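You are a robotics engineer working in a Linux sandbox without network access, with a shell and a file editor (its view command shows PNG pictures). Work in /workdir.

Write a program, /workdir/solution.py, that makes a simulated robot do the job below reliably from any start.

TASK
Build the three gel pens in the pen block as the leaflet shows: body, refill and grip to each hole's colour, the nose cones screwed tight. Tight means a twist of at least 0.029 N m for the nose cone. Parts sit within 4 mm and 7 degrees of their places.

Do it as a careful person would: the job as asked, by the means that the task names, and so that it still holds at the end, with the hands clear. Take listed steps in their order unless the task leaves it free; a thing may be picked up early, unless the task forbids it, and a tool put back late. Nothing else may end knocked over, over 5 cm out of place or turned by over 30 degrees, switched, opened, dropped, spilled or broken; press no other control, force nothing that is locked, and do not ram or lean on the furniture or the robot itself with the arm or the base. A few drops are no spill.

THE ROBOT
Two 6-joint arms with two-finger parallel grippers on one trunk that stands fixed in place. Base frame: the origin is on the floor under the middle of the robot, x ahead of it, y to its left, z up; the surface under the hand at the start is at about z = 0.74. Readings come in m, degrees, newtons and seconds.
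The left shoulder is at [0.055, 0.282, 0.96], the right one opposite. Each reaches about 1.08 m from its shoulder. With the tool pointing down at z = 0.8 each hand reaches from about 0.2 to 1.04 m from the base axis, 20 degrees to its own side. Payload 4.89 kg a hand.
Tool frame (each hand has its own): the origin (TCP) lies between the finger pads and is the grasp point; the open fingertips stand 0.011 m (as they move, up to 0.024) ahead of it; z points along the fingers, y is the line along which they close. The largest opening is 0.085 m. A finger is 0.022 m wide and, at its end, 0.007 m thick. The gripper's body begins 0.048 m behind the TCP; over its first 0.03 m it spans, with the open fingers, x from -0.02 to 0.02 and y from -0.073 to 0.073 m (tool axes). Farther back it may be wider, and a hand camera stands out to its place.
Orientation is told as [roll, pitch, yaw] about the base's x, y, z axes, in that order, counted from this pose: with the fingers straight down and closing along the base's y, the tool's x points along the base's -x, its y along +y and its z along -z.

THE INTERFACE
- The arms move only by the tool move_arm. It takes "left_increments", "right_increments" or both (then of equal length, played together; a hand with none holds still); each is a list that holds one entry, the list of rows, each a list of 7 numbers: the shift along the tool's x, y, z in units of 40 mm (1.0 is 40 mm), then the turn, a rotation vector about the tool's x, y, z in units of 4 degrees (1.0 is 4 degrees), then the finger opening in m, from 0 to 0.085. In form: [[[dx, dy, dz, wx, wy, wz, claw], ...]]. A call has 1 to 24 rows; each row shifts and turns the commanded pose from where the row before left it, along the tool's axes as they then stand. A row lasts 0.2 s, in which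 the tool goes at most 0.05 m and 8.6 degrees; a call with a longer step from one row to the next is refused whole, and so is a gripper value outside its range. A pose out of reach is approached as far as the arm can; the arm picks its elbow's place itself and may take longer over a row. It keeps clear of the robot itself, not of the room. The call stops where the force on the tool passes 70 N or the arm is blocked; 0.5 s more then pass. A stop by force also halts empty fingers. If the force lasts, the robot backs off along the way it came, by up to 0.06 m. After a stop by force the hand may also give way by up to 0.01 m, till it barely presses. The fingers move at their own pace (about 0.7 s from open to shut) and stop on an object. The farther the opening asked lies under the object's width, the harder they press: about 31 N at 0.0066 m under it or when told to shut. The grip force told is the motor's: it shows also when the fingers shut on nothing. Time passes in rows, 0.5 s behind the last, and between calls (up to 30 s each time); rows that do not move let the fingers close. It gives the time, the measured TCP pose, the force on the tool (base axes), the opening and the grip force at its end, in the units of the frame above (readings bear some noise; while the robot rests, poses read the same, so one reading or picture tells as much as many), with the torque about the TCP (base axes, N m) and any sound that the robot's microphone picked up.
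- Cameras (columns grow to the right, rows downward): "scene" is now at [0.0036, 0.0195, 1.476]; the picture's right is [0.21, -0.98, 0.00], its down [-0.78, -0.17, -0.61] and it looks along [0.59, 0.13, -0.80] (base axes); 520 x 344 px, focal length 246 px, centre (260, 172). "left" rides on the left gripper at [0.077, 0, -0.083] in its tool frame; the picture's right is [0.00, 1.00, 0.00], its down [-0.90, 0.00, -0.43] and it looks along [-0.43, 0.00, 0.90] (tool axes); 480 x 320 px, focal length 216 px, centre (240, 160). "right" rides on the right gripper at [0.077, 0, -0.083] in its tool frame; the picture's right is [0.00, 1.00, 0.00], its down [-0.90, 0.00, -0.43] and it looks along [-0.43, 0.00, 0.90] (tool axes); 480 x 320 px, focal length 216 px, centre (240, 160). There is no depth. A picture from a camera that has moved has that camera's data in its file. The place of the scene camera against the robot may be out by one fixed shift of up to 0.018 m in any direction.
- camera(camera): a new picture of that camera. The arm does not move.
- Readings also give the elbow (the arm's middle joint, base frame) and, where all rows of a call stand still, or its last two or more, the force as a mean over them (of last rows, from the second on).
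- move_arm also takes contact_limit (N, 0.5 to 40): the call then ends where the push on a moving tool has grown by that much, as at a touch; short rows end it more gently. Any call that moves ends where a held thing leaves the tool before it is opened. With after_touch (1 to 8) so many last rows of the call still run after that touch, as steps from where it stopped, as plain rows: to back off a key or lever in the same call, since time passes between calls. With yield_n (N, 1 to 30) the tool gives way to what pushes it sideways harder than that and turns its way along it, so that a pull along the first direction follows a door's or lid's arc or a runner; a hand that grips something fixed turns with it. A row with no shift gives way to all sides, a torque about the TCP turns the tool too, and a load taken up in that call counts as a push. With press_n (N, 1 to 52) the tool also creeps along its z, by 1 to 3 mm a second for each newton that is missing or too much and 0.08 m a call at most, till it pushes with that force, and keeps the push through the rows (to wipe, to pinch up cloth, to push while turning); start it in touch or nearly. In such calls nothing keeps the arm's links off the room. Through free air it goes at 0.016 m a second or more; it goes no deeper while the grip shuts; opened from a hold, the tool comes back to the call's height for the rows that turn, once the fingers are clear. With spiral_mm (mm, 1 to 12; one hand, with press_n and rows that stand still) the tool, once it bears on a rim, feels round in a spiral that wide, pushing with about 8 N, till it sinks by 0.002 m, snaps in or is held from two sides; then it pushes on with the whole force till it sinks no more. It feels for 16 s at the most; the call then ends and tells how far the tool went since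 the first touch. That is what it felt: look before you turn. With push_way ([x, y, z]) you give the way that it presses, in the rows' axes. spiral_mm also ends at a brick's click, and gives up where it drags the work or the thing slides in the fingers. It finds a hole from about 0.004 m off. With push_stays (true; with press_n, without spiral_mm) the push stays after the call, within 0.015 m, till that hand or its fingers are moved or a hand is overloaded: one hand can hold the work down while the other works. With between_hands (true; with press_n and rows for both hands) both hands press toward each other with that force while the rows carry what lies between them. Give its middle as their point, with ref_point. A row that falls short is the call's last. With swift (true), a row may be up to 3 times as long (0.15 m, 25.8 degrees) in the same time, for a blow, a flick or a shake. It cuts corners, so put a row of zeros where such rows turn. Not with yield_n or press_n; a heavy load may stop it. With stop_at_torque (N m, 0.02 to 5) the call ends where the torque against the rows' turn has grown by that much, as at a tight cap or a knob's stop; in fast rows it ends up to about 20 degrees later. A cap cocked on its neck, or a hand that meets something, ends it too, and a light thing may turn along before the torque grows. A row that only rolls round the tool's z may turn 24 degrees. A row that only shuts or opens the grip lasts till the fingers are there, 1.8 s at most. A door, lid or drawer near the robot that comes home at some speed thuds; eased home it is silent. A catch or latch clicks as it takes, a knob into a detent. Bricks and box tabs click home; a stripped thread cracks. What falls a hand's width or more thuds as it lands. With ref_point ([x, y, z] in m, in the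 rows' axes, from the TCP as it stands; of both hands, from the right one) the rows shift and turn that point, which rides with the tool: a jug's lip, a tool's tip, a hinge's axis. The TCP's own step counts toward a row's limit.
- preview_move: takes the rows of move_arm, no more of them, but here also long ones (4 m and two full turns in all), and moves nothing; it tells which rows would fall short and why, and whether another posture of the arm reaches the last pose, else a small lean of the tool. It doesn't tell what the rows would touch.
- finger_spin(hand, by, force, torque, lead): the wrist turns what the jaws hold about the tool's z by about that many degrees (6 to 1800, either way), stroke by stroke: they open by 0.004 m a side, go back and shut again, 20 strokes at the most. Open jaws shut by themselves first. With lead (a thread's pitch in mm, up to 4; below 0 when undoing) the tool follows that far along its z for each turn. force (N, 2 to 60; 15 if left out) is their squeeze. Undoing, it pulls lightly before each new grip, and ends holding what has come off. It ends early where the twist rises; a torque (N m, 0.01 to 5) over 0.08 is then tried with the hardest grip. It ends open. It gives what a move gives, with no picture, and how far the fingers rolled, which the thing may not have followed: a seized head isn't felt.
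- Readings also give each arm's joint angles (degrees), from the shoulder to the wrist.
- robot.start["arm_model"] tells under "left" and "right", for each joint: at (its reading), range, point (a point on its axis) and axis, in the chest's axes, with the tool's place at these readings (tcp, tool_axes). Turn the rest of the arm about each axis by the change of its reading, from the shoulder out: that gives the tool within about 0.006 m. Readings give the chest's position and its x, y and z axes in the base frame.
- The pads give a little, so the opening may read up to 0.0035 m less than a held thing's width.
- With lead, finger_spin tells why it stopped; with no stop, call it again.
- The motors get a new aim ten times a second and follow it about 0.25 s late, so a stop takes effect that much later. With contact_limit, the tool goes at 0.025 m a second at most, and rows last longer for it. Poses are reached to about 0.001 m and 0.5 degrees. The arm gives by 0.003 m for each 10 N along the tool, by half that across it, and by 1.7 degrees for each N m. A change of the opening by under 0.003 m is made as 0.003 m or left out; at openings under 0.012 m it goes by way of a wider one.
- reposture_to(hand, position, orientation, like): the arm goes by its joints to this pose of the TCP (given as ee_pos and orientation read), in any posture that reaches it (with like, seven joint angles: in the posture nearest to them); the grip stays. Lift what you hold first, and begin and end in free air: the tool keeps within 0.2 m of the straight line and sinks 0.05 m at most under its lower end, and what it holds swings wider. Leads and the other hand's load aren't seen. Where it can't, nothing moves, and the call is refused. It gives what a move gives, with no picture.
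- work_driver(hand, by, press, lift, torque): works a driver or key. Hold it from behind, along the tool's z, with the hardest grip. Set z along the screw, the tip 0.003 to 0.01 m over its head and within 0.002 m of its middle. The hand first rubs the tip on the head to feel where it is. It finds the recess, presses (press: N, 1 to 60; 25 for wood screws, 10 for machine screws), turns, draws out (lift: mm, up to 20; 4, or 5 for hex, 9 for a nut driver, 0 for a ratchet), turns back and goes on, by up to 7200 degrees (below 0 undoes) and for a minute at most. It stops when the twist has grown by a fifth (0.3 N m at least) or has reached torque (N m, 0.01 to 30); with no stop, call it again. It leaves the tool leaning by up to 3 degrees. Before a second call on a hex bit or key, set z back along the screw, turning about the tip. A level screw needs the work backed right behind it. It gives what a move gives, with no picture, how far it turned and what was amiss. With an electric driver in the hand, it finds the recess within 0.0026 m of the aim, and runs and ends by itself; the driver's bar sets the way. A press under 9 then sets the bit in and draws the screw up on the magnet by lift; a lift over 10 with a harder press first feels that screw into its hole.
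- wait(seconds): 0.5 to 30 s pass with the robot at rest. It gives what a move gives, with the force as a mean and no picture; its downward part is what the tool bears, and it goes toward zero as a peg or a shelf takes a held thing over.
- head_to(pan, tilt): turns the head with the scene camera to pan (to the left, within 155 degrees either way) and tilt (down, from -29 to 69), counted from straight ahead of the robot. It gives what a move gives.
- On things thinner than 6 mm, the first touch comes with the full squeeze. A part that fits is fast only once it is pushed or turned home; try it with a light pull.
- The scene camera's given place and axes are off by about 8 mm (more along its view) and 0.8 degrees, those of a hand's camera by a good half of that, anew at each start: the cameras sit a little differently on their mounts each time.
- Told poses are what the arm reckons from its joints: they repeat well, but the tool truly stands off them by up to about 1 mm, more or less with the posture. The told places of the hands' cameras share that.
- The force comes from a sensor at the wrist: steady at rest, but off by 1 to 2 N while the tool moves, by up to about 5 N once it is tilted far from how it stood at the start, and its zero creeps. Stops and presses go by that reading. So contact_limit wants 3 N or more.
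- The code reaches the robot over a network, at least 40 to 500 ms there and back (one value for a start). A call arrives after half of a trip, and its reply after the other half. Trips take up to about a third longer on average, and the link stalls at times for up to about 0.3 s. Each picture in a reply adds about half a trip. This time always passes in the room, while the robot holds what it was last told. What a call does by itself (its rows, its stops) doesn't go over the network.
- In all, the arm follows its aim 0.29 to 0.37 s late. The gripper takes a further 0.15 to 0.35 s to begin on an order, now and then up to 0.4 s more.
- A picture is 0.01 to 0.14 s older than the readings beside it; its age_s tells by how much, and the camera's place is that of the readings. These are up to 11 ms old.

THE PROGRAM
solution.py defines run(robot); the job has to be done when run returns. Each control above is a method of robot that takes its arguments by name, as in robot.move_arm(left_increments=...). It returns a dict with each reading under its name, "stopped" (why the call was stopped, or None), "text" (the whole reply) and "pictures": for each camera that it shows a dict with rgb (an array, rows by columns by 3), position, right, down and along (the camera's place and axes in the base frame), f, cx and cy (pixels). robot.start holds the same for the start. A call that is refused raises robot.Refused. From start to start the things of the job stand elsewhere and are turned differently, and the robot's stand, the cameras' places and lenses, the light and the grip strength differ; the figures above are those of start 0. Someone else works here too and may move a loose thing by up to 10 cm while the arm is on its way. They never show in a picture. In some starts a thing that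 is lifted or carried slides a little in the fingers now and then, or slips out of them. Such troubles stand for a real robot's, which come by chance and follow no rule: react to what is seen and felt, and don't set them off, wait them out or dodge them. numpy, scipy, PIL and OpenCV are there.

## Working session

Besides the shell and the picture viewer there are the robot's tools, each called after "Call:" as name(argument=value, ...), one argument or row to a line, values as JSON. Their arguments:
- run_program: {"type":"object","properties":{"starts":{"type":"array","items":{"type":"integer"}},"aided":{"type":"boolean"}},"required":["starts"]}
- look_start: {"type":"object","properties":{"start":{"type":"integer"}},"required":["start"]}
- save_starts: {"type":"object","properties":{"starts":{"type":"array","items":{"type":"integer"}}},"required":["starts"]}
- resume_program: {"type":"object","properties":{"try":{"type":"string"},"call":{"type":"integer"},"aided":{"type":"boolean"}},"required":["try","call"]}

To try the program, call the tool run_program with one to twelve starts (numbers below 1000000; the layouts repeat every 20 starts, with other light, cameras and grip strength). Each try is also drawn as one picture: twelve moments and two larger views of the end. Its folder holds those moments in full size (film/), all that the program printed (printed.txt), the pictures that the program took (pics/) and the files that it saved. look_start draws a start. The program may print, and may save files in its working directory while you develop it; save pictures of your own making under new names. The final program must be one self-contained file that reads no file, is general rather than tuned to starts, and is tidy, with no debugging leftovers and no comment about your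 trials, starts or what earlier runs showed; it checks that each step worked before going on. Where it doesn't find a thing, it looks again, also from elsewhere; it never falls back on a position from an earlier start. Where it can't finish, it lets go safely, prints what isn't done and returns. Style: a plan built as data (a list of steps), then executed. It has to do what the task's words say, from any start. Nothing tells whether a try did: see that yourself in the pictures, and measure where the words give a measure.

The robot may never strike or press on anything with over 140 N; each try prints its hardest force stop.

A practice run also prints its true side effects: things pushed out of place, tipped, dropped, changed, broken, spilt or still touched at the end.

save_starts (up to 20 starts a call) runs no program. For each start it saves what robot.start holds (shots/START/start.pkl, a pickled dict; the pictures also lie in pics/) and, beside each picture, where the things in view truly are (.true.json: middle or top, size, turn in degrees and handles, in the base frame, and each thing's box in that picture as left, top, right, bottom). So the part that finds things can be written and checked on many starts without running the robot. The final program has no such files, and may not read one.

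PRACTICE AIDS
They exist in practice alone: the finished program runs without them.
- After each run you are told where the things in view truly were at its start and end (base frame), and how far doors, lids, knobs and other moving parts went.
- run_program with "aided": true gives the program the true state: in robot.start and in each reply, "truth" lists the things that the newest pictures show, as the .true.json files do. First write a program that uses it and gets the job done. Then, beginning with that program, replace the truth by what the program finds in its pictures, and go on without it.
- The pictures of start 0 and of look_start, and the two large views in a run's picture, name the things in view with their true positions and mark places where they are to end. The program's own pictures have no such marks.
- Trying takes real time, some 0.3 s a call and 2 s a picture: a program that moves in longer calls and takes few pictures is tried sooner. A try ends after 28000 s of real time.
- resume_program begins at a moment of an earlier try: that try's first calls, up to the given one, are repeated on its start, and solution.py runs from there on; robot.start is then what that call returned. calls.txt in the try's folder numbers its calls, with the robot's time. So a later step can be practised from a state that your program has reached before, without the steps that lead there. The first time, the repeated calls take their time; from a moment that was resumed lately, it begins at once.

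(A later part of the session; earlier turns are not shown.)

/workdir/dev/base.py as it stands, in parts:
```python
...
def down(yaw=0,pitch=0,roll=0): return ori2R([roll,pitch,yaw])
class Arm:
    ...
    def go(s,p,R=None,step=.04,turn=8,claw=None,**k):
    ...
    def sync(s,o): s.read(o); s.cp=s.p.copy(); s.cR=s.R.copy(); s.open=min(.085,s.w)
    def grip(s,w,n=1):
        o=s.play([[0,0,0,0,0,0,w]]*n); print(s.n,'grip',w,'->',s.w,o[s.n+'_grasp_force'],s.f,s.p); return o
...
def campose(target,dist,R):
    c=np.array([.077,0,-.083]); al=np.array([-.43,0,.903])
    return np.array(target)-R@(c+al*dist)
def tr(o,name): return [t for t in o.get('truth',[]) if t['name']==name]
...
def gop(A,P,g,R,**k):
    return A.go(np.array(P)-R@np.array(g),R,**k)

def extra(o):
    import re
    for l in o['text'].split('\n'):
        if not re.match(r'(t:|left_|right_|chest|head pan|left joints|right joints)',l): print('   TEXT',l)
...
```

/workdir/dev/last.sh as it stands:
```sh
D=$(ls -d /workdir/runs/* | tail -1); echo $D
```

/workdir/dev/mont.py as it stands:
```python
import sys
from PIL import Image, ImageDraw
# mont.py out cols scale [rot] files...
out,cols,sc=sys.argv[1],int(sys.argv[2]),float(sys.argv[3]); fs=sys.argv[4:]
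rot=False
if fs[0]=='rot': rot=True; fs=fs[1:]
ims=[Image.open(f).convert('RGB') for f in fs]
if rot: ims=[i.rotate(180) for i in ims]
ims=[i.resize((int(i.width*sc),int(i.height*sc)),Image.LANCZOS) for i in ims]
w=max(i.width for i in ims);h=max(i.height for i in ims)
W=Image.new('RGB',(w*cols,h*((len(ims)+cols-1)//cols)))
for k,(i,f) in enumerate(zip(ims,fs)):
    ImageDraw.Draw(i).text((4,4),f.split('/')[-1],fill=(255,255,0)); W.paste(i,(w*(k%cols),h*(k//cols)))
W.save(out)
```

Call:
resume_program(
  try="006_start0",
  call=111,
  aided=true,
)

```text
start 0: the program ran to its end; ended at 165 s after 16 calls; force stops 0; side effects: none; picture: runs/007_start0/film.png
truly, at the start (base frame, m): pen block middle [0.489, 0.162, 0.761], turned -112.0 degrees; gel pen body middle [0.537, 0.38, 0.766], turned -162.0 degrees; gel refill middle [0.608, -0.149, 0.808], turned 94.0 degrees; pen grip middle [0.603, -0.022, 0.754], turned 124.0 degrees; gel pen body middle [0.58, 0.393, 0.766], turned -162.0 degrees; gel refill middle [0.601, -0.059, 0.808], turned 94.0 degrees; pen grip middle [0.574, -0.059, 0.764], turned 90.0 degrees; gel pen body middle [0.494, 0.366, 0.766], turned -162.0 degrees; gel refill middle [0.605, -0.104, 0.808], turned 94.0 degrees; pen grip middle [0.559, -0.199, 0.746], turned -11.0 degrees; nose cone middle [0.526, -0.037, 0.755], turned 128.0 degrees; nose cone middle [0.53, -0.111, 0.755], turned -178.0 degrees; nose cone middle [0.573, -0.124, 0.755], turned -53.0 degrees; pen rest middle [0.536, 0.38, 0.752], turned -72.0 degrees; gel pen leaflet middle [0.78, 0.237, 0.873], turned -101.0 degrees; pen parts board middle [0.555, -0.108, 0.76], turned -86.0 degrees
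truly, at the end (base frame, m): pen block middle [0.477, 0.169, 0.761], turned -119.0 degrees; gel pen body middle [0.537, 0.38, 0.766], turned -162.0 degrees; gel refill middle [0.608, -0.149, 0.808], turned 94.0 degrees; pen grip middle [0.603, -0.022, 0.754], turned 124.0 degrees; gel refill middle [0.603, -0.102, 0.808], turned 97.0 degrees; pen grip middle [0.574, -0.059, 0.764], turned 89.0 degrees; gel pen body middle [0.45, 0.121, 0.818], turned 3.0 degrees; pen grip middle [0.559, -0.199, 0.746], turned -11.0 degrees; nose cone middle [0.487, 0.02, 0.745], turned 16.0 degrees; nose cone middle [0.53, -0.11, 0.755], turned -178.0 degrees; nose cone middle [0.573, -0.124, 0.755], turned -53.0 degrees; pen parts board middle [0.555, -0.108, 0.76], turned -86.0 degrees; pen rest middle [0.536, 0.38, 0.752], turned -72.0 degrees; folded purple t-shirt middle [0.73, -0.33, 0.771], turned -89.0 degrees; folded purple t-shirt middle [0.74, -0.326, 0.75], turned -91.0 degrees; gel pen leaflet middle [0.78, 0.237, 0.873], turned -101.0 degrees
right go [ 0.526 -0.037  0.95 ] err mm [ 0.7 -0.4  0.3] deg [ 0.2 -0.1  0. ] f [ 0.   0.8 -0.3] w 0.0281
right go [ 0.5329 -0.0316  0.8746] err mm [0.2 0.  0.4] deg [ 0.35 -0.1   0.19] f [-0.4 -0.2 -1.6] w 0.0281
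right go [ 0.5329 -0.0316  0.7946] err mm [ 0.4  0.1 -0.3] deg [-0.17 -0.13  0.01] f [-0.6  0.2 -0.6] w 0.0281
right go [ 0.5329 -0.0316  0.7746] err mm [0.4 0.1 0.8] deg [-0.17 -0.13  0.01] f [-0.5 -0.3  0.3] w 0.0281
right grip 0.0 -> 0.0129 30.6 [ 1.6 -1.8  2.2] [ 0.5342 -0.0319  0.7758]
   truth nose cone [0.527, -0.038, 0.756] 130.0 104 [0.747, 0.766]
stopped stopped in row 10 (right hand): the held thing left the tool; the commanded pose is now the measured one
right go [ 0.5329 -0.0316  0.9546] err mm [ 0.7  0.5 -0.4] deg [ 0.35 -0.1   0.09] f [-0.9 -0.3 -1.8] w 0.0
   truth nose cone [0.53, -0.11, 0.755] -178.0 103 [0.744, 0.766]
right go [ 0.4155 -0.2     0.9495] err mm [ 0.8  0.3 -1.7] deg [ 0.6 -0.2  0.1] f [-0.4  0.2  0. ] w 0.0
right go [ 0.4043 -0.2     0.7937] err mm [ 0.8  0.3 -0.2] deg [-0.   0.1  0.1] f [0.6 1.4 2.2] w 0.0
   truth nose cone [0.53, -0.11, 0.755] -178.0 103 [0.744, 0.766]
stopped stopped in row 17 (right hand): the force on the tool changed by as much as was asked; the commanded pose now 
right go [ 0.4043 -0.2     0.7587] err mm [0.9 0.5 7.3] deg [ 0.  -0.   0.1] f [1.6 0.9 2.7] w 0.0
   truth nose cone [0.53, -0.11, 0.755] -178.0 103 [0.744, 0.766]
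right grip 0.028 -> 0.0281 0.1 [0.9 0.9 2. ] [ 0.4051 -0.1995  0.7659]
right go [ 0.4051 -0.1995  0.8059] err mm [ 0.1  0.  -0.2] deg [ 0.08 -0.05  0.1 ] f [0.7 0.9 1.2] w 0.0281
   truth nose cone [0.53, -0.11, 0.755] -178.0 103 [0.744, 0.766]
```

```bash
cd /workdir; D=$(sh dev/last.sh); echo $D; tail -1 $D/calls.txt; python3 dev/mont.py view/a.png 3 1.0 $(ls $D/pics/*.png | tail -5)
```

```text
/workdir/runs/007_start0
127 165.4 s camera
```

View /workdir/view/a.png

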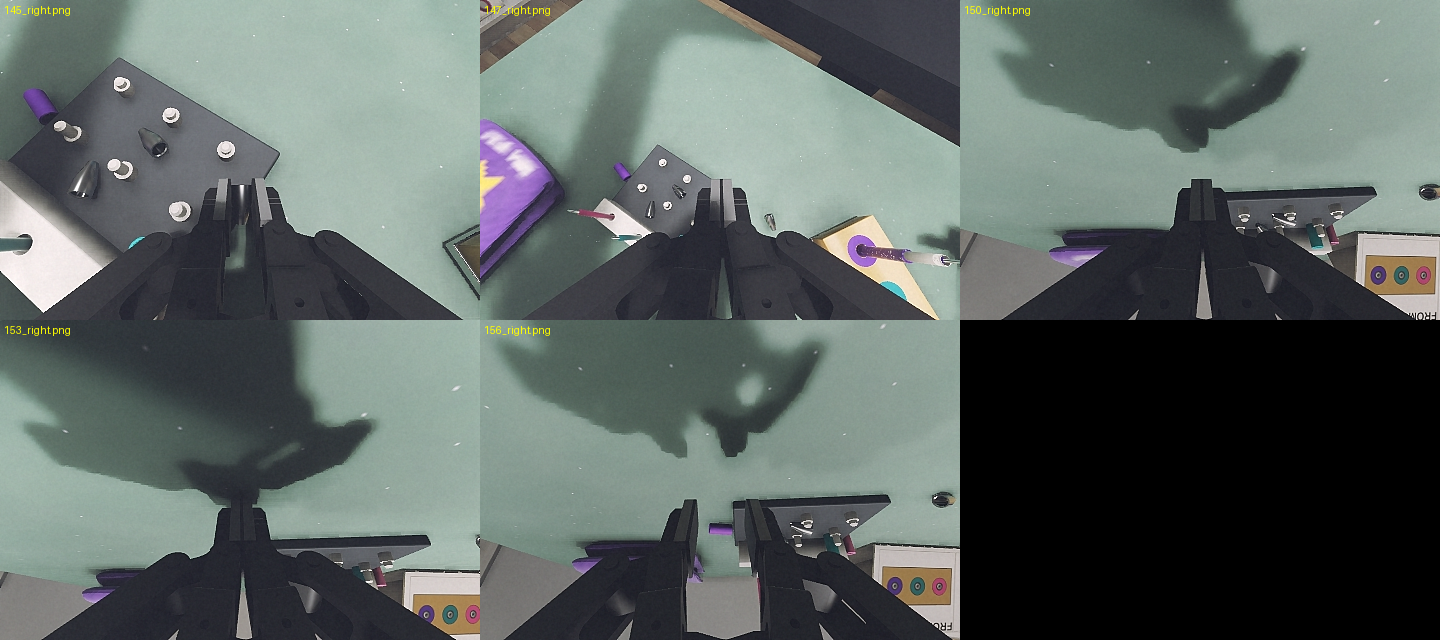

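```bash
cd /workdir; D=$(sh dev/last.sh); ls $D/film $D/pics | tr '\n' ' '; sed -n 84,112p $D/calls.txt | tr '\n' ';'; echo;  sed -n 84,112p runs/006_start0/calls.txt | tr '\n' ';'; P=$D/pics;  python3 dev/mont.py view/a.png 3 1.2 $P/093_right.png $P/11*.png $P/13*.png
```

```text
/workdir/runs/007_start0/film: 00_95s.png 01_101s.png 02_108s.png 03_114s.png 04_121s.png 05_128s.png 06_128s.png 07_135s.png 08_143s.png 09_152s.png 10_163s.png 11_165s.png  /workdir/runs/007_start0/pics: 137_right.json 137_right.png 145_right.json 145_right.png 147_right.json 147_right.png 150_right.json 150_right.png 153_right.json 153_right.png 156_right.json 156_right.png 84 107.6 s move_arm;85 108.8 s move_arm;86 110.7 s move_arm;87 114.2 s move_arm;88 116.0 s move_arm;89 116.0 s camera;90 117.8 s move_arm;91 119.8 s move_arm;92 121.1 s move_arm;93 121.2 s camera;94 121.3 s camera;95 122.7 s move_arm;96 124.0 s move_arm;97 125.4 s move_arm;98 126.7 s move_arm;99 128.1 s move_arm;100 129.5 s move_arm;101 130.8 s move_arm;102 132.2 s move_arm;103 133.5 s move_arm;104 134.9 s move_arm;105 136.2 s move_arm;106 137.6 s move_arm;107 137.7 s camera;108 140.1 s move_arm;109 141.3 s move_arm;110 141.3 s camera;111 141.4 s camera;112 143.2 s move_arm;
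84 107.6 s move_arm;85 108.8 s move_arm;86 110.7 s move_arm;87 114.2 s move_arm;88 116.0 s move_arm;89 116.0 s camera;90 118.6 s move_arm;91 120.6 s move_arm;92 122.0 s move_arm;93 122.0 s camera;94 122.1 s camera;95 123.5 s move_arm;96 124.9 s move_arm;97 126.2 s move_arm;98 127.6 s move_arm;99 128.9 s move_arm;100 130.3 s move_arm;101 131.7 s move_arm;102 133.0 s move_arm;103 134.4 s move_arm;104 135.7 s move_arm;105 137.1 s move_arm;106 138.5 s move_arm;107 138.5 s camera;108 140.8 s move_arm;109 141.9 s move_arm;110 142.0 s camera;111 142.1 s camera;112 143.7 s move_arm;Traceback (most recent call last):
  File "/workdir/dev/mont.py", line 7, in <module>
    ims=[Image.open(f).convert('RGB') for f in fs]
         ~~~~~~~~~~^^^
    fp = builtins.open(filename, "rb")
FileNotFoundError: [Errno 2] No such file or directory: '/workdir/runs/007_start0/pics/093_right.png'
```

View /workdir/runs/007_start0/film.png

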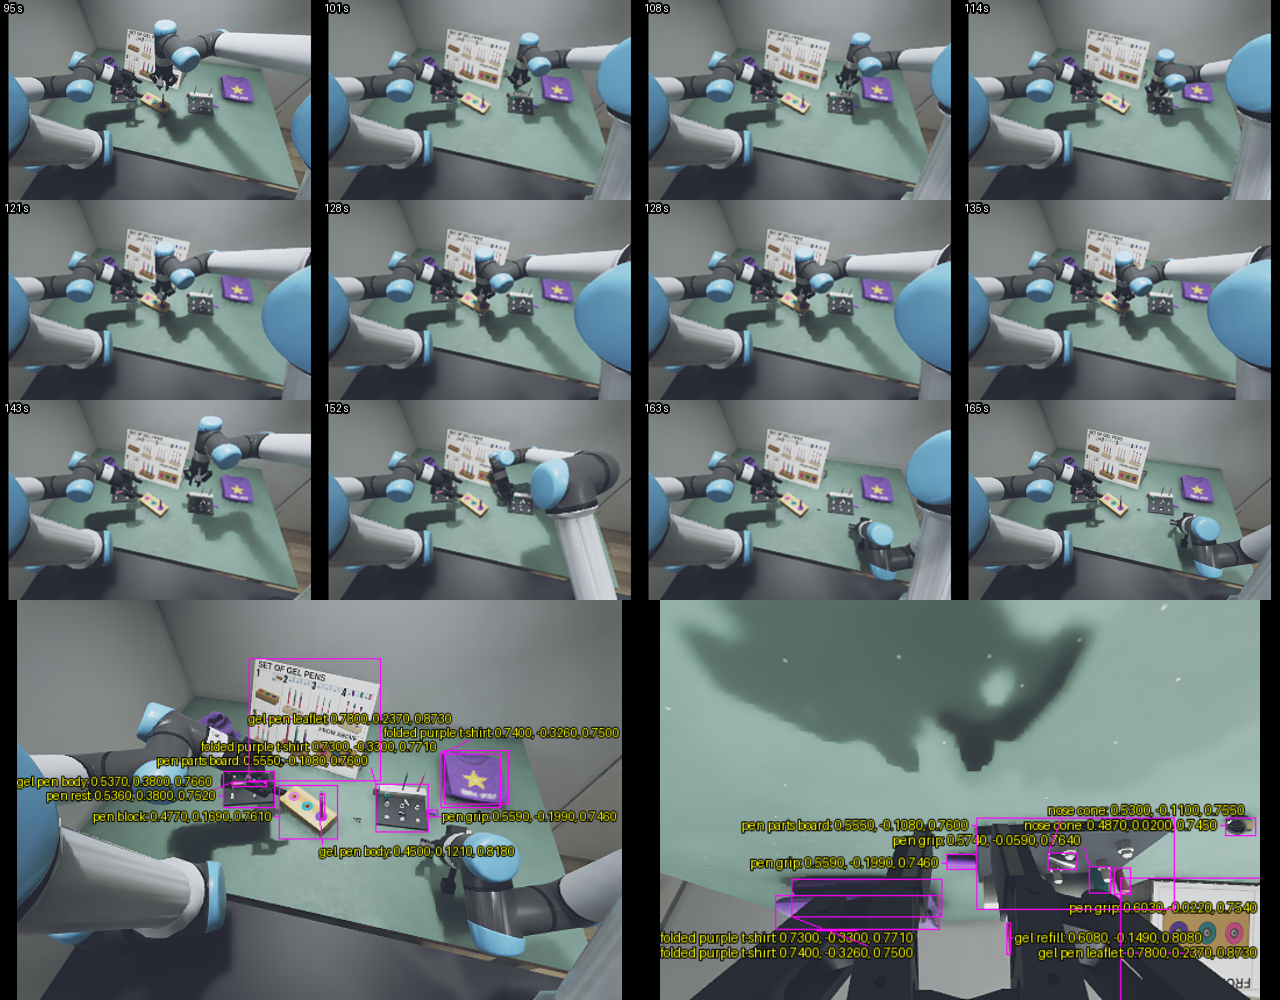

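```bash
cd /workdir; cat > dev/e7.py <<'EOF'
import builtins
def run(robot):
    global print
    say=builtins.print; print=lambda *a,**k:None
    L=Arm(robot,'left'); Rr=Arm(robot,'right')
    up=np.array([0,0,1.])
    def nearest(A,name,p):
        o=robot.camera(camera=A.n); c=tr(o,name)
        if not c: return None
        return min(c,key=lambda t:np.linalg.norm(np.array(t['centre'])-p))
    def cycle(A,name,t,yaw,hz,gz,n):
        for i in range(n):
            c=np.array(t['centre']); R=down(yaw(t)); P=np.array([c[0],c[1],c[2]+gz])
            A.go(P+.1*up,R,claw=.028); A.go(P+.015*up); A.go(P,step=.004,contact_limit=5); A.grip(0.); w0=A.w; P=A.p.copy()
            t0=nearest(A,name,P); d0=np.array(t0['centre'])-A.p
            ok=True
            for q in ([0,0,.13],[-.1,0,.13],[0,0,.13],[0,0,.02]):
                o=A.go(P+q,R,step=.025)
                if o['stopped']: say('  ',name,i,'STOP at',q,o['stopped'][:70],o['t']); ok=False; break
            t1=nearest(A,name,A.p)
            if not ok: A.sync(o); A.grip(.028); A.go([A.p[0],A.p[1],.93]); say('     now',t1 and t1['centre']); return
            d1=np.array(t1['centre'])-A.p
            say('  ',name,i,'w',w0,A.w,'drift',np.round((d1-d0)*1000),t0['tilt'],t1['tilt'],'t',o['t'])
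            A.go(P,step=.004,contact_limit=5); A.grip(.028); A.go(P+.08*up); t=nearest(A,name,P)
    wrap=lambda a:(a+90)%180-90
    T=robot.start['truth']
    b=min([t for t in T if t['name']=='gel pen body'],key=lambda t:t['centre'][0])
    L.go([b['centre'][0],b['centre'][1],1.0],down(wrap(b['yaw']+90)))
    cycle(L,'gel pen body',b,lambda t:wrap(t['yaw']+90),0,.016,4)
    L.go([.4,.35,1.0])
    f=[np.array(t['centre']) for t in T if t['name']=='gel refill']; fc=np.mean(f,0)
    cones=[t for t in T if t['name']=='nose cone' and t['tilt']==103]
    c=max(cones,key=lambda t:np.linalg.norm(np.array(t['centre'][:2])-fc[:2]+[.03,0])-10*(t['centre'][0]>fc[0]-.05))
    say(c)
    Rr.go([c['centre'][0],c['centre'][1],1.0],down(wrap(c['yaw']+90)))
    cycle(Rr,'nose cone',c,lambda t:wrap(t['yaw']+90),0,.0205,4)
EOF
cat dev/base.py dev/e7.py > solution.py
```

```text
(no output)
```

Call:
run_program(
  starts=[2,3,4,7,8,17],
  aided=true,
)

```text
start 2: the program ran to its end; ended at 154 s after 115 calls; force stops 0; side effects: none; picture: runs/008_start2/film.png
truly, at the start (base frame, m): pen block middle [0.529, 0.193, 0.761], turned 117.0 degrees; gel pen body middle [0.534, 0.408, 0.766], turned -176.0 degrees; gel refill middle [0.599, -0.074, 0.808], turned 92.0 degrees; pen grip middle [0.629, -0.095, 0.754], turned 164.0 degrees; gel pen body middle [0.579, 0.411, 0.766], turned -176.0 degrees; gel refill middle [0.596, 0.015, 0.808], turned 92.0 degrees; pen grip middle [0.573, 0.03, 0.764], turned -97.0 degrees; gel pen body middle [0.489, 0.406, 0.766], turned -176.0 degrees; gel refill middle [0.597, -0.03, 0.808], turned 92.0 degrees; pen grip middle [0.564, -0.001, 0.764], turned -78.0 degrees; nose cone middle [0.524, -0.119, 0.745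], turned -29.0 degrees; nose cone middle [0.513, -0.008, 0.755], turned 31.0 degrees; nose cone middle [0.465, -0.023, 0.745], turned 97.0 degrees; folded purple t-shirt middle [0.73, -0.28, 0.771], turned -89.0 degrees; folded purple t-shirt middle [0.74, -0.276, 0.75], turned -91.0 degrees; pen parts board middle [0.547, -0.031, 0.76], turned -88.0 degrees
truly, at the end (base frame, m): pen block middle [0.529, 0.193, 0.761], turned 117.0 degrees; gel pen body middle [0.534, 0.408, 0.766], turned -176.0 degrees; gel pen body middle [0.579, 0.411, 0.766], turned -176.0 degrees; gel refill middle [0.596, 0.015, 0.808], turned 92.0 degrees; gel pen body middle [0.489, 0.407, 0.766], turned 4.0 degrees; gel refill middle [0.597, -0.029, 0.808], turned 92.0 degrees; pen grip middle [0.564, -0.001, 0.764], turned -78.0 degrees; nose cone middle [0.524, -0.119, 0.745], turned -29.0 degrees; nose cone middle [0.465, -0.019, 0.745], turned 95.0 degrees; pen parts board middle [0.547, -0.031, 0.76], turned -88.0 degrees; pen rest middle [0.534, 0.409, 0.752], turned -86.0 degrees; folded purple t-shirt middle [0.73, -0.28, 0.771], turned -89.0 degrees; folded purple t-shirt middle [0.74, -0.276, 0.75], turned -91.0 degrees; gel pen leaflet middle [0.82, 0.153, 0.873], turned -97.0 degrees
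   gel pen body 0 w 0.0112 0.0112 drift [-0. -0. -0.] 90 90 t 16.9
   gel pen body 1 w 0.0115 0.0115 drift [-1. -0. -0.] 90 90 t 35.3
   gel pen body 2 w 0.0115 0.0112 drift [0. 1. 0.] 90 90 t 53.6
   gel pen body 3 w 0.0115 0.0115 drift [ 1. -0. -0.] 90 90 t 71.6
{'name': 'nose cone', 'centre': [0.465, -0.023, 0.745], 'size': [0.013, 0.012, 0.022], 'yaw': 97.0, 'tilt': 103, 'foot_top_z': [0.737, 0.754]}
   nose cone 0 w 0.0127 0.0127 drift [ 0.  0. -1.] 102 103 t 94.4
   nose cone 1 w 0.0127 0.0127 drift [-1.  0. -1.] 103 103 t 112.5
   nose cone 2 w 0.0127 0.0127 drift [-1. -0.  0.] 103 103 t 130.9
   nose cone 3 w 0.0127 0.0127 drift [ 0.  0. -1.] 104 104 t 149.0

start 3: the program ran to its end; ended at 171 s after 115 calls; force stops 0; side effects: none; picture: runs/008_start3/film.png
truly, at the start (base frame, m): pen block middle [0.587, 0.152, 0.761], turned -175.0 degrees; gel pen body middle [0.564, 0.37, 0.766], turned -167.0 degrees; gel refill middle [0.662, -0.09, 0.808], turned 101.0 degrees; pen grip middle [0.554, -0.1, 0.762], turned 71.0 degrees; gel pen body middle [0.608, 0.381, 0.766], turned -167.0 degrees; gel refill middle [0.644, -0.002, 0.808], turned 101.0 degrees; pen grip middle [0.537, -0.043, 0.764], turned -67.0 degrees; gel pen body middle [0.52, 0.36, 0.766], turned -167.0 degrees; gel refill middle [0.653, -0.046, 0.808], turned 101.0 degrees; pen grip middle [0.682, -0.041, 0.754], turned 129.0 degrees; nose cone middle [0.587, 0.068, 0.745], turned -155.0 degrees; nose cone middle [0.609, -0.071, 0.755], turned -38.0 degrees; nose cone middle [0.514, -0.016, 0.745], turned 101.0 degrees; pen parts board middle [0.604, -0.056, 0.76], turned -79.0 degrees; pen rest middle [0.564, 0.37, 0.752], turned -77.0 degrees; gel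 pen leaflet middle [0.833, 0.179, 0.873], turned -87.0 degrees
truly, at the end (base frame, m): pen block middle [0.587, 0.152, 0.761], turned -175.0 degrees; gel pen body middle [0.564, 0.37, 0.766], turned 13.0 degrees; gel pen body middle [0.607, 0.38, 0.766], turned 13.0 degrees; gel refill middle [0.644, -0.002, 0.808], turned 101.0 degrees; pen grip middle [0.537, -0.043, 0.764], turned -67.0 degrees; gel pen body middle [0.52, 0.359, 0.766], turned 13.0 degrees; gel refill middle [0.653, -0.046, 0.808], turned 101.0 degrees; pen grip middle [0.682, -0.041, 0.754], turned 129.0 degrees; nose cone middle [0.59, 0.065, 0.745], turned 165.0 degrees; nose cone middle [0.514, -0.016, 0.745], turned 101.0 degrees; pen parts board middle [0.604, -0.056, 0.76], turned -79.0 degrees; gel pen leaflet middle [0.833, 0.179, 0.873], turned -87.0 degrees; pen rest middle [0.564, 0.37, 0.752], turned -77.0 degrees; folded purple t-shirt middle [0.78, -0.33, 0.771], turned -89.0 degrees; folded purple t-shirt middle [0.79, -0.326, 0.75], turned -91.0 degrees
   gel pen body 0 w 0.0112 0.0112 drift [ 1. -1. -0.] 90 90 t 17.5
   gel pen body 1 w 0.0115 0.0115 drift [ 1. -1.  0.] 90 90 t 37.8
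   gel pen body 2 w 0.0115 0.0115 drift [-0.  0.  0.] 90 90 t 57.1
   gel pen body 3 w 0.0115 0.0115 drift [0. 0. 0.] 90 90 t 76.7
{'name': 'nose cone', 'centre': [0.587, 0.068, 0.745], 'size': [0.013, 0.012, 0.022], 'yaw': -155.0, 'tilt': 103, 'foot_top_z': [0.734, 0.756]}
   nose cone 0 w 0.0132 0.0127 drift [ 0. -0. -1.] 102 102 t 101.4
   nose cone 1 w 0.0127 0.0127 drift [0. 0. 1.] 104 105 t 121.0
   nose cone 2 w 0.0127 0.0127 drift [ 0.  0. -1.] 104 104 t 140.7
   nose cone 3 w 0.0127 0.0127 drift [-1. -0. -0.] 104 104 t 164.8

start 4: the program ran to its end; ended at 155 s after 115 calls; force stops 0; side effects: none; picture: runs/008_start4/film.png
truly, at the start (base frame, m): pen block middle [0.584, 0.187, 0.761], turned -178.0 degrees; gel pen body middle [0.535, 0.378, 0.766], turned -160.0 degrees; gel refill middle [0.671, -0.125, 0.808], turned 97.0 degrees; pen grip middle [0.625, -0.054, 0.764], turned -155.0 degrees; gel pen body middle [0.577, 0.393, 0.766], turned -160.0 degrees; gel refill middle [0.659, -0.036, 0.808], turned 97.0 degrees; pen grip middle [0.613, -0.002, 0.754], turned -140.0 degrees; gel pen body middle [0.492, 0.362, 0.766], turned -160.0 degrees; gel refill middle [0.665, -0.08, 0.808], turned 97.0 degrees; pen grip middle [0.521, -0.056, 0.754], turned 69.0 degrees; nose cone middle [0.582, -0.085, 0.755], turned -7.0 degrees; nose cone middle [0.718, -0.164, 0.745], turned -11.0 degrees; nose cone middle [0.562, 0.007, 0.745], turned -100.0 degrees; pen rest middle [0.534, 0.378, 0.752], turned -70.0 degrees; pen parts board middle [0.615, -0.087, 0.76], turned -83.0 degrees; folded purple t-shirt middle [0.78, -0.33, 0.771], turned -89.0 degrees
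truly, at the end (base frame, m): pen block middle [0.584, 0.187, 0.761], turned -178.0 degrees; gel pen body middle [0.535, 0.378, 0.766], turned -160.0 degrees; gel refill middle [0.671, -0.125, 0.808], turned 97.0 degrees; pen grip middle [0.625, -0.054, 0.764], turned -155.0 degrees; gel pen body middle [0.577, 0.393, 0.766], turned -160.0 degrees; pen grip middle [0.613, -0.002, 0.754], turned -140.0 degrees; gel pen body middle [0.492, 0.362, 0.766], turned 20.0 degrees; pen grip middle [0.521, -0.056, 0.754], turned 69.0 degrees; nose cone middle [0.582, -0.085, 0.755], turned -7.0 degrees; nose cone middle [0.57, 0.009, 0.745], turned -173.0 degrees; pen parts board middle [0.615, -0.087, 0.76], turned -83.0 degrees; pen rest middle [0.534, 0.378, 0.752], turned -70.0 degrees; gel pen leaflet middle [0.866, 0.083, 0.873], turned -81.0 degrees; folded purple t-shirt middle [0.78, -0.33, 0.771], turned -89.0 degrees; folded purple t-shirt middle [0.79, -0.326, 0.75], turned -91.0 degrees
   gel pen body 0 w 0.0111 0.0111 drift [-0.  0. -0.] 90 90 t 16.6
   gel pen body 1 w 0.0111 0.0111 drift [ 0.  1. -1.] 90 90 t 35.2
   gel pen body 2 w 0.0111 0.0111 drift [-0. -0. -0.] 90 90 t 53.3
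   gel pen body 3 w 0.0111 0.0111 drift [-0.  0.  0.] 90 89 t 71.2
{'name': 'nose cone', 'centre': [0.562, 0.007, 0.745], 'size': [0.013, 0.012, 0.022], 'yaw': -100.0, 'tilt': 103, 'foot_top_z': [0.735, 0.756]}
   nose cone 0 w 0.0126 0.0126 drift [-0. -0. -0.] 102 102 t 94.6
   nose cone 1 w 0.0126 0.0126 drift [0. 1. 0.] 107 107 t 113.3
   nose cone 2 w 0.0129 0.0129 drift [ 1. -0.  0.] 102 103 t 131.8
   nose cone 3 w 0.0129 0.0129 drift [-0. -0.  0.] 94 94 t 149.9

start 7: the program ran to its end; ended at 107 s after 68 calls; force stops 0; side effects: none; picture: runs/008_start7/film.png
truly, at the start (base frame, m): pen block middle [0.647, 0.173, 0.761], turned 48.0 degrees; gel pen body middle [0.589, 0.384, 0.766], turned 171.0 degrees; gel refill middle [0.707, -0.093, 0.808], turned 85.0 degrees; pen grip middle [0.609, 0.061, 0.746], turned 173.0 degrees; gel pen body middle [0.633, 0.377, 0.766], turned 171.0 degrees; gel refill middle [0.715, -0.003, 0.808], turned 85.0 degrees; pen grip middle [0.623, -0.133, 0.746], turned -3.0 degrees; gel pen body middle [0.545, 0.392, 0.766], turned 171.0 degrees; gel refill middle [0.711, -0.048, 0.808], turned 85.0 degrees; pen grip middle [0.609, -0.072, 0.764], turned 0.0 degrees; nose cone middle [0.69, 0.016, 0.755], turned -169.0 degrees; nose cone middle [0.58, -0.046, 0.745], turned -136.0 degrees; nose cone middle [0.66, 0.04, 0.75], turned 175.0 degrees; pen rest middle [0.589, 0.385, 0.752], turned -99.0 degrees; pen parts board middle [0.661, -0.044, 0.76], turned -95.0 degrees; gel pen leaflet middle [0.909, 0.203, 0.873], turned -94.0 degrees
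truly, at the end (base frame, m): pen block middle [0.647, 0.173, 0.761], turned 48.0 degrees; gel pen body middle [0.589, 0.384, 0.766], turned 171.0 degrees; pen grip middle [0.609, 0.061, 0.746], turned 173.0 degrees; gel pen body middle [0.633, 0.377, 0.766], turned 171.0 degrees; gel refill middle [0.715, -0.003, 0.808], turned 85.0 degrees; pen grip middle [0.623, -0.133, 0.746], turned -3.0 degrees; gel pen body middle [0.544, 0.392, 0.766], turned -9.0 degrees; gel refill middle [0.711, -0.048, 0.808], turned 85.0 degrees; pen grip middle [0.609, -0.072, 0.764], turned 0.0 degrees; nose cone middle [0.69, 0.016, 0.755], turned -169.0 degrees; nose cone middle [0.582, -0.044, 0.745], turned -137.0 degrees; nose cone middle [0.66, 0.04, 0.75], turned 175.0 degrees; pen parts board middle [0.661, -0.044, 0.76], turned -95.0 degrees; pen rest middle [0.589, 0.385, 0.752], turned -99.0 degrees; folded purple t-shirt middle [0.83, -0.28, 0.771], turned -89.0 degrees; folded purple t-shirt middle [0.84, -0.276, 0.75], turned -91.0 degrees
   gel pen body 0 w 0.0111 0.0111 drift [-0. -0.  0.] 90 90 t 18.8
   gel pen body 1 w 0.0117 0.0117 drift [ 0. -1. -1.] 90 90 t 40.7
   gel pen body 2 w 0.0117 0.0117 drift [1. 0. 0.] 90 90 t 61.7
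   gel pen body 3 w 0.0111 0.0111 drift [ 0. -0.  1.] 90 90 t 82.5
{'name': 'nose cone', 'centre': [0.58, -0.046, 0.745], 'size': [0.013, 0.012, 0.022], 'yaw': -136.0, 'tilt': 103, 'foot_top_z': [0.735, 0.756]}
   nose cone 0 STOP at [0, 0, 0.13] stopped in row 3 (right hand): the held thing left the tool; the comma 102.5
     now [0.582, -0.044, 0.745]

start 8: the program ran to its end; ended at 100 s after 68 calls; force stops 0; side effects: none; picture: runs/008_start8/film.png
truly, at the start (base frame, m): pen block middle [0.61, 0.132, 0.761], turned -131.0 degrees; gel pen body middle [0.602, 0.4, 0.766], turned -178.0 degrees; gel refill middle [0.648, -0.113, 0.808], turned 91.0 degrees; pen grip middle [0.68, -0.093, 0.754], turned -124.0 degrees; gel pen body middle [0.647, 0.402, 0.766], turned -178.0 degrees; gel refill middle [0.646, -0.023, 0.808], turned 91.0 degrees; pen grip middle [0.592, -0.141, 0.764], turned 158.0 degrees; gel pen body middle [0.557, 0.398, 0.766], turned -178.0 degrees; gel refill middle [0.647, -0.068, 0.808], turned 91.0 degrees; pen grip middle [0.672, 0.008, 0.754], turned -160.0 degrees; nose cone middle [0.628, 0.015, 0.745], turned -100.0 degrees; nose cone middle [0.508, -0.044, 0.745], turned 3.0 degrees; nose cone middle [0.524, 0.017, 0.745], turned -100.0 degrees; pen rest middle [0.601, 0.4, 0.752], turned -88.0 degrees; gel pen leaflet middle [0.845, 0.227, 0.873], turned -98.0 degrees; pen parts board middle [0.597, -0.069, 0.76], turned -89.0 degrees
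truly, at the end (base frame, m): pen block middle [0.61, 0.132, 0.761], turned -131.0 degrees; gel pen body middle [0.601, 0.4, 0.766], turned -178.0 degrees; gel refill middle [0.648, -0.113, 0.808], turned 91.0 degrees; gel pen body middle [0.646, 0.401, 0.766], turned 2.0 degrees; gel refill middle [0.646, -0.023, 0.808], turned 91.0 degrees; pen grip middle [0.592, -0.141, 0.764], turned 158.0 degrees; gel pen body middle [0.556, 0.398, 0.766], turned -178.0 degrees; pen grip middle [0.672, 0.008, 0.754], turned -160.0 degrees; nose cone middle [0.628, 0.015, 0.745], turned -99.0 degrees; nose cone middle [0.508, -0.044, 0.745], turned 3.0 degrees; nose cone middle [0.522, 0.014, 0.745], turned -120.0 degrees; pen parts board middle [0.597, -0.069, 0.76], turned -89.0 degrees; pen rest middle [0.601, 0.4, 0.752], turned -88.0 degrees; gel pen leaflet middle [0.845, 0.227, 0.873], turned -98.0 degrees
   gel pen body 0 w 0.0112 0.0112 drift [0. 0. 0.] 90 90 t 18.1
   gel pen body 1 w 0.0112 0.0112 drift [-0. -0. -0.] 90 90 t 37.5
   gel pen body 2 w 0.0115 0.0112 drift [0. 0. 0.] 90 90 t 57.8
   gel pen body 3 w 0.0112 0.0112 drift [ 0. -0.  0.] 90 90 t 78.0
{'name': 'nose cone', 'centre': [0.524, 0.017, 0.745], 'size': [0.013, 0.012, 0.022], 'yaw': -100.0, 'tilt': 103, 'foot_top_z': [0.735, 0.756]}
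   nose cone 0 STOP at [0, 0, 0.13] stopped in row 3 (right hand): the held thing left the tool; the comma 96.1
     now [0.522, 0.014, 0.745]

start 17: the program ran to its end; ended at 103 s after 68 calls; force stops 0; side effects: none; picture: runs/008_start17/film.png
truly, at the start (base frame, m): pen block middle [0.515, 0.295, 0.761], turned 11.0 degrees; gel pen body middle [0.536, 0.475, 0.766], turned 177.0 degrees; gel refill middle [0.599, -0.045, 0.808], turned 90.0 degrees; pen grip middle [0.507, 0.063, 0.764], turned 115.0 degrees; gel pen body middle [0.581, 0.473, 0.766], turned 177.0 degrees; gel refill middle [0.598, 0.045, 0.808], turned 90.0 degrees; pen grip middle [0.629, 0.035, 0.754], turned -100.0 degrees; gel pen body middle [0.491, 0.477, 0.766], turned 177.0 degrees; gel refill middle [0.599, 0.0, 0.808], turned 90.0 degrees; pen grip middle [0.537, -0.093, 0.746], turned 0.0 degrees; nose cone middle [0.467, 0.008, 0.745], turned 171.0 degrees; nose cone middle [0.559, 0.097, 0.745], turned -158.0 degrees; nose cone middle [0.61, 0.085, 0.745], turned -81.0 degrees; pen rest middle [0.536, 0.475, 0.752], turned -93.0 degrees; gel pen leaflet middle [0.815, 0.343, 0.873], turned -75.0 degrees; pen parts board middle [0.549, 0.0, 0.76], turned -90.0 degrees
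truly, at the end (base frame, m): pen block middle [0.515, 0.295, 0.761], turned 11.0 degrees; gel pen body middle [0.536, 0.475, 0.766], turned 177.0 degrees; gel refill middle [0.599, -0.045, 0.808], turned 90.0 degrees; pen grip middle [0.507, 0.063, 0.764], turned 115.0 degrees; gel pen body middle [0.581, 0.473, 0.766], turned 177.0 degrees; gel refill middle [0.598, 0.045, 0.808], turned 90.0 degrees; pen grip middle [0.629, 0.035, 0.754], turned -100.0 degrees; gel pen body middle [0.491, 0.478, 0.766], turned -3.0 degrees; gel refill middle [0.599, 0.0, 0.808], turned 90.0 degrees; pen grip middle [0.537, -0.093, 0.746], turned 0.0 degrees; nose cone middle [0.465, 0.009, 0.745], turned -158.0 degrees; nose cone middle [0.559, 0.097, 0.745], turned -158.0 degrees; pen parts board middle [0.549, 0.0, 0.76], turned -90.0 degrees; pen rest middle [0.536, 0.475, 0.752], turned -93.0 degrees; folded purple t-shirt middle [0.73, -0.23, 0.771], turned -89.0 degrees; folded purple t-shirt middle [0.74, -0.226, 0.75], turned -91.0 degrees
   gel pen body 0 w 0.0112 0.0112 drift [-0.  0.  0.] 90 90 t 18.6
   gel pen body 1 w 0.0112 0.0112 drift [-0.  0. -0.] 90 90 t 39.0
   gel pen body 2 w 0.0117 0.0112 drift [-0. -0. -0.] 90 90 t 59.3
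   gel pen body 3 w 0.0117 0.0117 drift [-0. -1.  0.] 90 90 t 79.4
{'name': 'nose cone', 'centre': [0.467, 0.008, 0.745], 'size': [0.013, 0.012, 0.022], 'yaw': 171.0, 'tilt': 103, 'foot_top_z': [0.734, 0.756]}
   nose cone 0 STOP at [0, 0, 0.13] stopped in row 3 (right hand): the held thing left the tool; the comma 99.0
     now [0.465, 0.009, 0.745]
```

```bash
cd /workdir; cat > dev/e8.py <<'EOF'
import builtins
def run(robot):
    global print
    say=builtins.print; quiet=lambda *a,**k:None; print=quiet
    L=Arm(robot,'left'); Rr=Arm(robot,'right')
    up=np.array([0,0,1.])
    blk=np.array([.489,.162,.782]); u=np.array([np.cos(np.radians(-112)),np.sin(np.radians(-112)),0])
    hole=blk+.055*u; hx,hy=hole[:2]
    def T(A,n,p=None):
        o=robot.camera(camera=A.n); c=tr(o,n); p=A.p if p is None else p
        t=min(c,key=lambda t:np.linalg.norm(np.array(t['centre'])-p)) if c else None
        say('  truth',n,t and (t['centre'],t['yaw'],t['tilt']),'tcp',A.p,'w',A.w,A.o[A.n+'_grasp_force'],'t',o['t']); return t
    c=np.array([.494,.366,.766]); a=np.array([.309,-.951,0]); g=[0,0,.0165]
    R=down(-72,45); L.go([.48,.33,.95],down(-72),claw=.03); P=c+a*.005
    gop(L,P+.06*up,g,R); gop(L,P,g,R,step=.01); L.grip(0.0); gop(L,P+.15*up,g,R,step=.02)
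    R=down(-20,-45); gop(L,hole+up*.12,g,down(-36,0)); gop(L,hole+up*.081,g,R); gop(L,hole+up*.076,g,R); gop(L,hole+up*.035,g,R,step=.003,contact_limit=8)
    L.grip(.03); L.go(L.p-L.R[:,2]*.06,step=.02); R=down(-70,-50); L.go([.45,.25,.95],down(-50,-45),claw=.085); L.go(campose(hole+[0,0,.105],.235,R),R)
    Rr.go([.605,-.104,.95],down(),claw=.025); Rr.go([.605,-.104,.855],step=.01); Rr.grip(0); Rr.go([.605,-.104,1.0],step=.02)
    Rr.go([hx,hy,1.0]); Rr.go([hx,hy,.992],step=.004); Rr.go([hx,hy,.912],step=.004,contact_limit=4); Rr.grip(.025); Rr.go([hx,hy,.97],step=.01)
    T(L,'gel refill',hole)
    # lying grip, squeezes
    P=np.array([.559,-.201,.766]); R=down(79); Rr.go([.559,-.2,.95],R,claw=.028)
    for w in (.009,.006,0.,.009,0.):
        Rr.go(P+.02*up); Rr.go(P,step=.004,contact_limit=5); Rr.grip(w); say('asked',w); T(Rr,'pen grip')
        for q in ([0,0,.05],[0,-.05,.1],[-.1,0,.1],[0,0,.02]):
            o=Rr.go(P+q,step=.02); say('    ',Rr.w,o['right_grasp_force'],o['stopped'])
        T(Rr,'pen grip'); Rr.go(P,step=.004,contact_limit=5); Rr.grip(.028)
    Rr.go(P+.2*up)
    # cone
    print=say
    h=np.array([.79,.62,0]); c=np.array([.526,-.037,.7566])-.007*h; g=[-.0066,0,.0203]
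    Rr.go([.526,-.037,.95],down(38)); R=down(38,45); gop(Rr,c+.1*up,g,R); gop(Rr,c+.02*up,g,R,step=.01); gop(Rr,c,g,R,step=.003,contact_limit=4); Rr.grip(0.0); T(Rr,'nose cone')
    gop(Rr,c+.18*up,g,R,step=.02); T(Rr,'nose cone')
    top=np.array([hx,hy,.884+.004]); gop(Rr,[.46,0,.95],g,down(60,-10)); R=down(60,-58); gop(Rr,top+.025*up,g,R); gop(Rr,top+.018*up,g,R); T(Rr,'nose cone'); T(L,'nose cone',top)
    for z in (.01,.004,0,-.003,-.006):
        o=gop(Rr,top+z*up,g,R,step=.002,contact_limit=4); extra(o)
        if o['stopped']: break
    T(Rr,'nose cone'); T(L,'nose cone',top)
    Rr.grip(.028); Rr.go(Rr.p-Rr.R[:,2]*.04,step=.01); T(Rr,'nose cone'); T(L,'nose cone',top)
EOF
cat dev/base.py dev/e8.py > solution.py
```

```text
(no output)
```

Call:
run_program(
  starts=[0],
  aided=true,
)

```text
start 0: the program crashed; ended at 44 s after 23 calls; force stops 0; side effects: none; picture: runs/009_start0/film.png
truly, at the start (base frame, m): pen block middle [0.489, 0.162, 0.761], turned -112.0 degrees; gel pen body middle [0.537, 0.38, 0.766], turned -162.0 degrees; gel refill middle [0.608, -0.149, 0.808], turned 94.0 degrees; pen grip middle [0.603, -0.022, 0.754], turned 124.0 degrees; gel pen body middle [0.58, 0.393, 0.766], turned -162.0 degrees; gel refill middle [0.601, -0.059, 0.808], turned 94.0 degrees; pen grip middle [0.574, -0.059, 0.764], turned 90.0 degrees; gel pen body middle [0.494, 0.366, 0.766], turned -162.0 degrees; gel refill middle [0.605, -0.104, 0.808], turned 94.0 degrees; pen grip middle [0.559, -0.199, 0.746], turned -11.0 degrees; nose cone middle [0.526, -0.037, 0.755], turned 128.0 degrees; nose cone middle [0.53, -0.111, 0.755], turned -178.0 degrees; nose cone middle [0.573, -0.124, 0.755], turned -53.0 degrees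; pen rest middle [0.536, 0.38, 0.752], turned -72.0 degrees; gel pen leaflet middle [0.78, 0.237, 0.873], turned -101.0 degrees; pen parts board middle [0.555, -0.108, 0.76], turned -86.0 degrees
truly, at the end (base frame, m): pen block middle [0.489, 0.162, 0.761], turned -112.0 degrees; gel pen body middle [0.537, 0.38, 0.766], turned -162.0 degrees; gel refill middle [0.608, -0.149, 0.808], turned 94.0 degrees; pen grip middle [0.603, -0.022, 0.754], turned 124.0 degrees; gel pen body middle [0.58, 0.394, 0.766], turned -162.0 degrees; gel refill middle [0.601, -0.059, 0.808], turned 94.0 degrees; pen grip middle [0.574, -0.059, 0.764], turned 90.0 degrees; gel pen body middle [0.467, 0.112, 0.818], turned -20.0 degrees; gel refill middle [0.468, 0.112, 0.843], turned 102.0 degrees; pen grip middle [0.559, -0.199, 0.746], turned -11.0 degrees; nose cone middle [0.526, -0.037, 0.755], turned 128.0 degrees; nose cone middle [0.53, -0.111, 0.755], turned -178.0 degrees; nose cone middle [0.573, -0.124, 0.755], turned -53.0 degrees; pen rest middle [0.537, 0.38, 0.752], turned -72.0 degrees; pen parts board middle [0.555, -0.108, 0.76], turned -86.0 degrees; gel pen leaflet middle [0.78, 0.237, 0.873], turned -101.0 degrees
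Traceback (most recent call last):
  File "solution.py", line 82, in run
    T(L,'gel refill',hole)
    ~^^^^^^^^^^^^^^^^^^^^^
  File "solution.py", line 74, in T
    say('  truth',n,t and (t['centre'],t['yaw'],t['tilt']),'tcp',A.p,'w',A.w,A.o[A.n+'_grasp_force'],'t',o['t']); return t
                                                                                                         ~^^^^^
KeyError: 't'
```

```bash
cd /workdir; D=$(sh dev/last.sh); echo $D; tail -1 $D/calls.txt; head -38 $D/printed.txt | cut -c1-150; python3 dev/mont.py view/a.png 4 1.0 $(ls $D/pics/*.png | tail -12)
```

```text
/workdir/runs/009_start0
23 44.1 s camera
Traceback (most recent call last):
  File "solution.py", line 82, in run
    T(L,'gel refill',hole)
    ~^^^^^^^^^^^^^^^^^^^^^
  File "solution.py", line 74, in T
    say('  truth',n,t and (t['centre'],t['yaw'],t['tilt']),'tcp',A.p,'w',A.w,A.o[A.n+'_grasp_force'],'t',o['t']); return t
                                                                                                         ~^^^^^
KeyError: 't'
```

View /workdir/view/a.png

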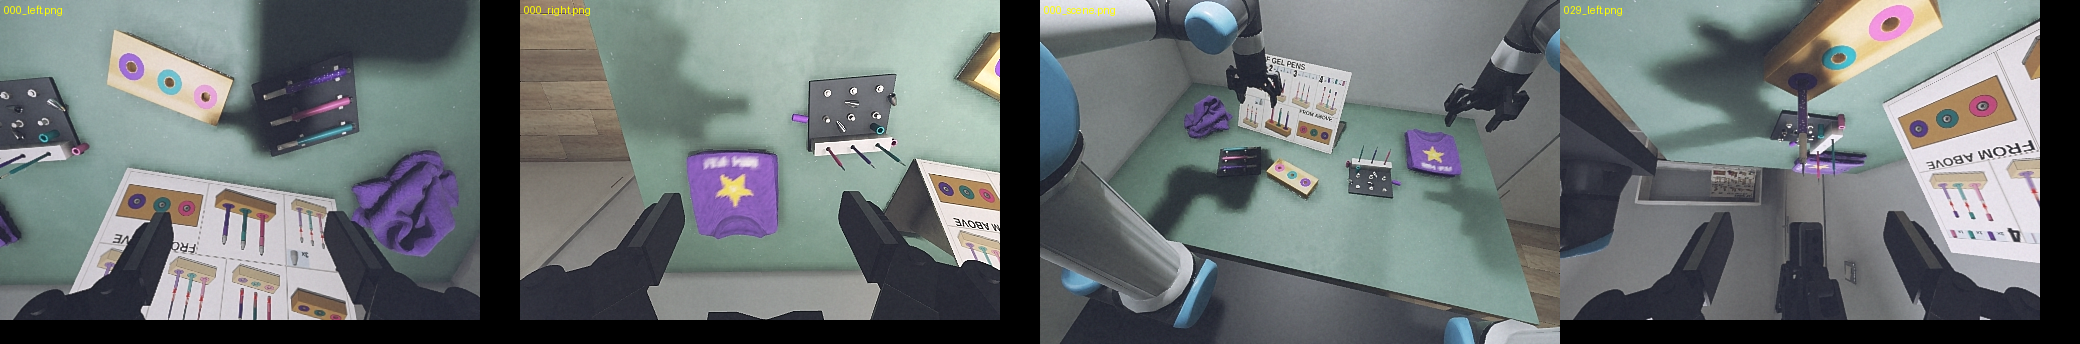

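```bash
cd /workdir; sed -i "s/A.o\[A.n+'_grasp_force'\],'t',o\['t'\])/A.o[A.n+'_grasp_force'])/" dev/e8.py; cat dev/base.py dev/e8.py > solution.py
```

```text
(no output)
```

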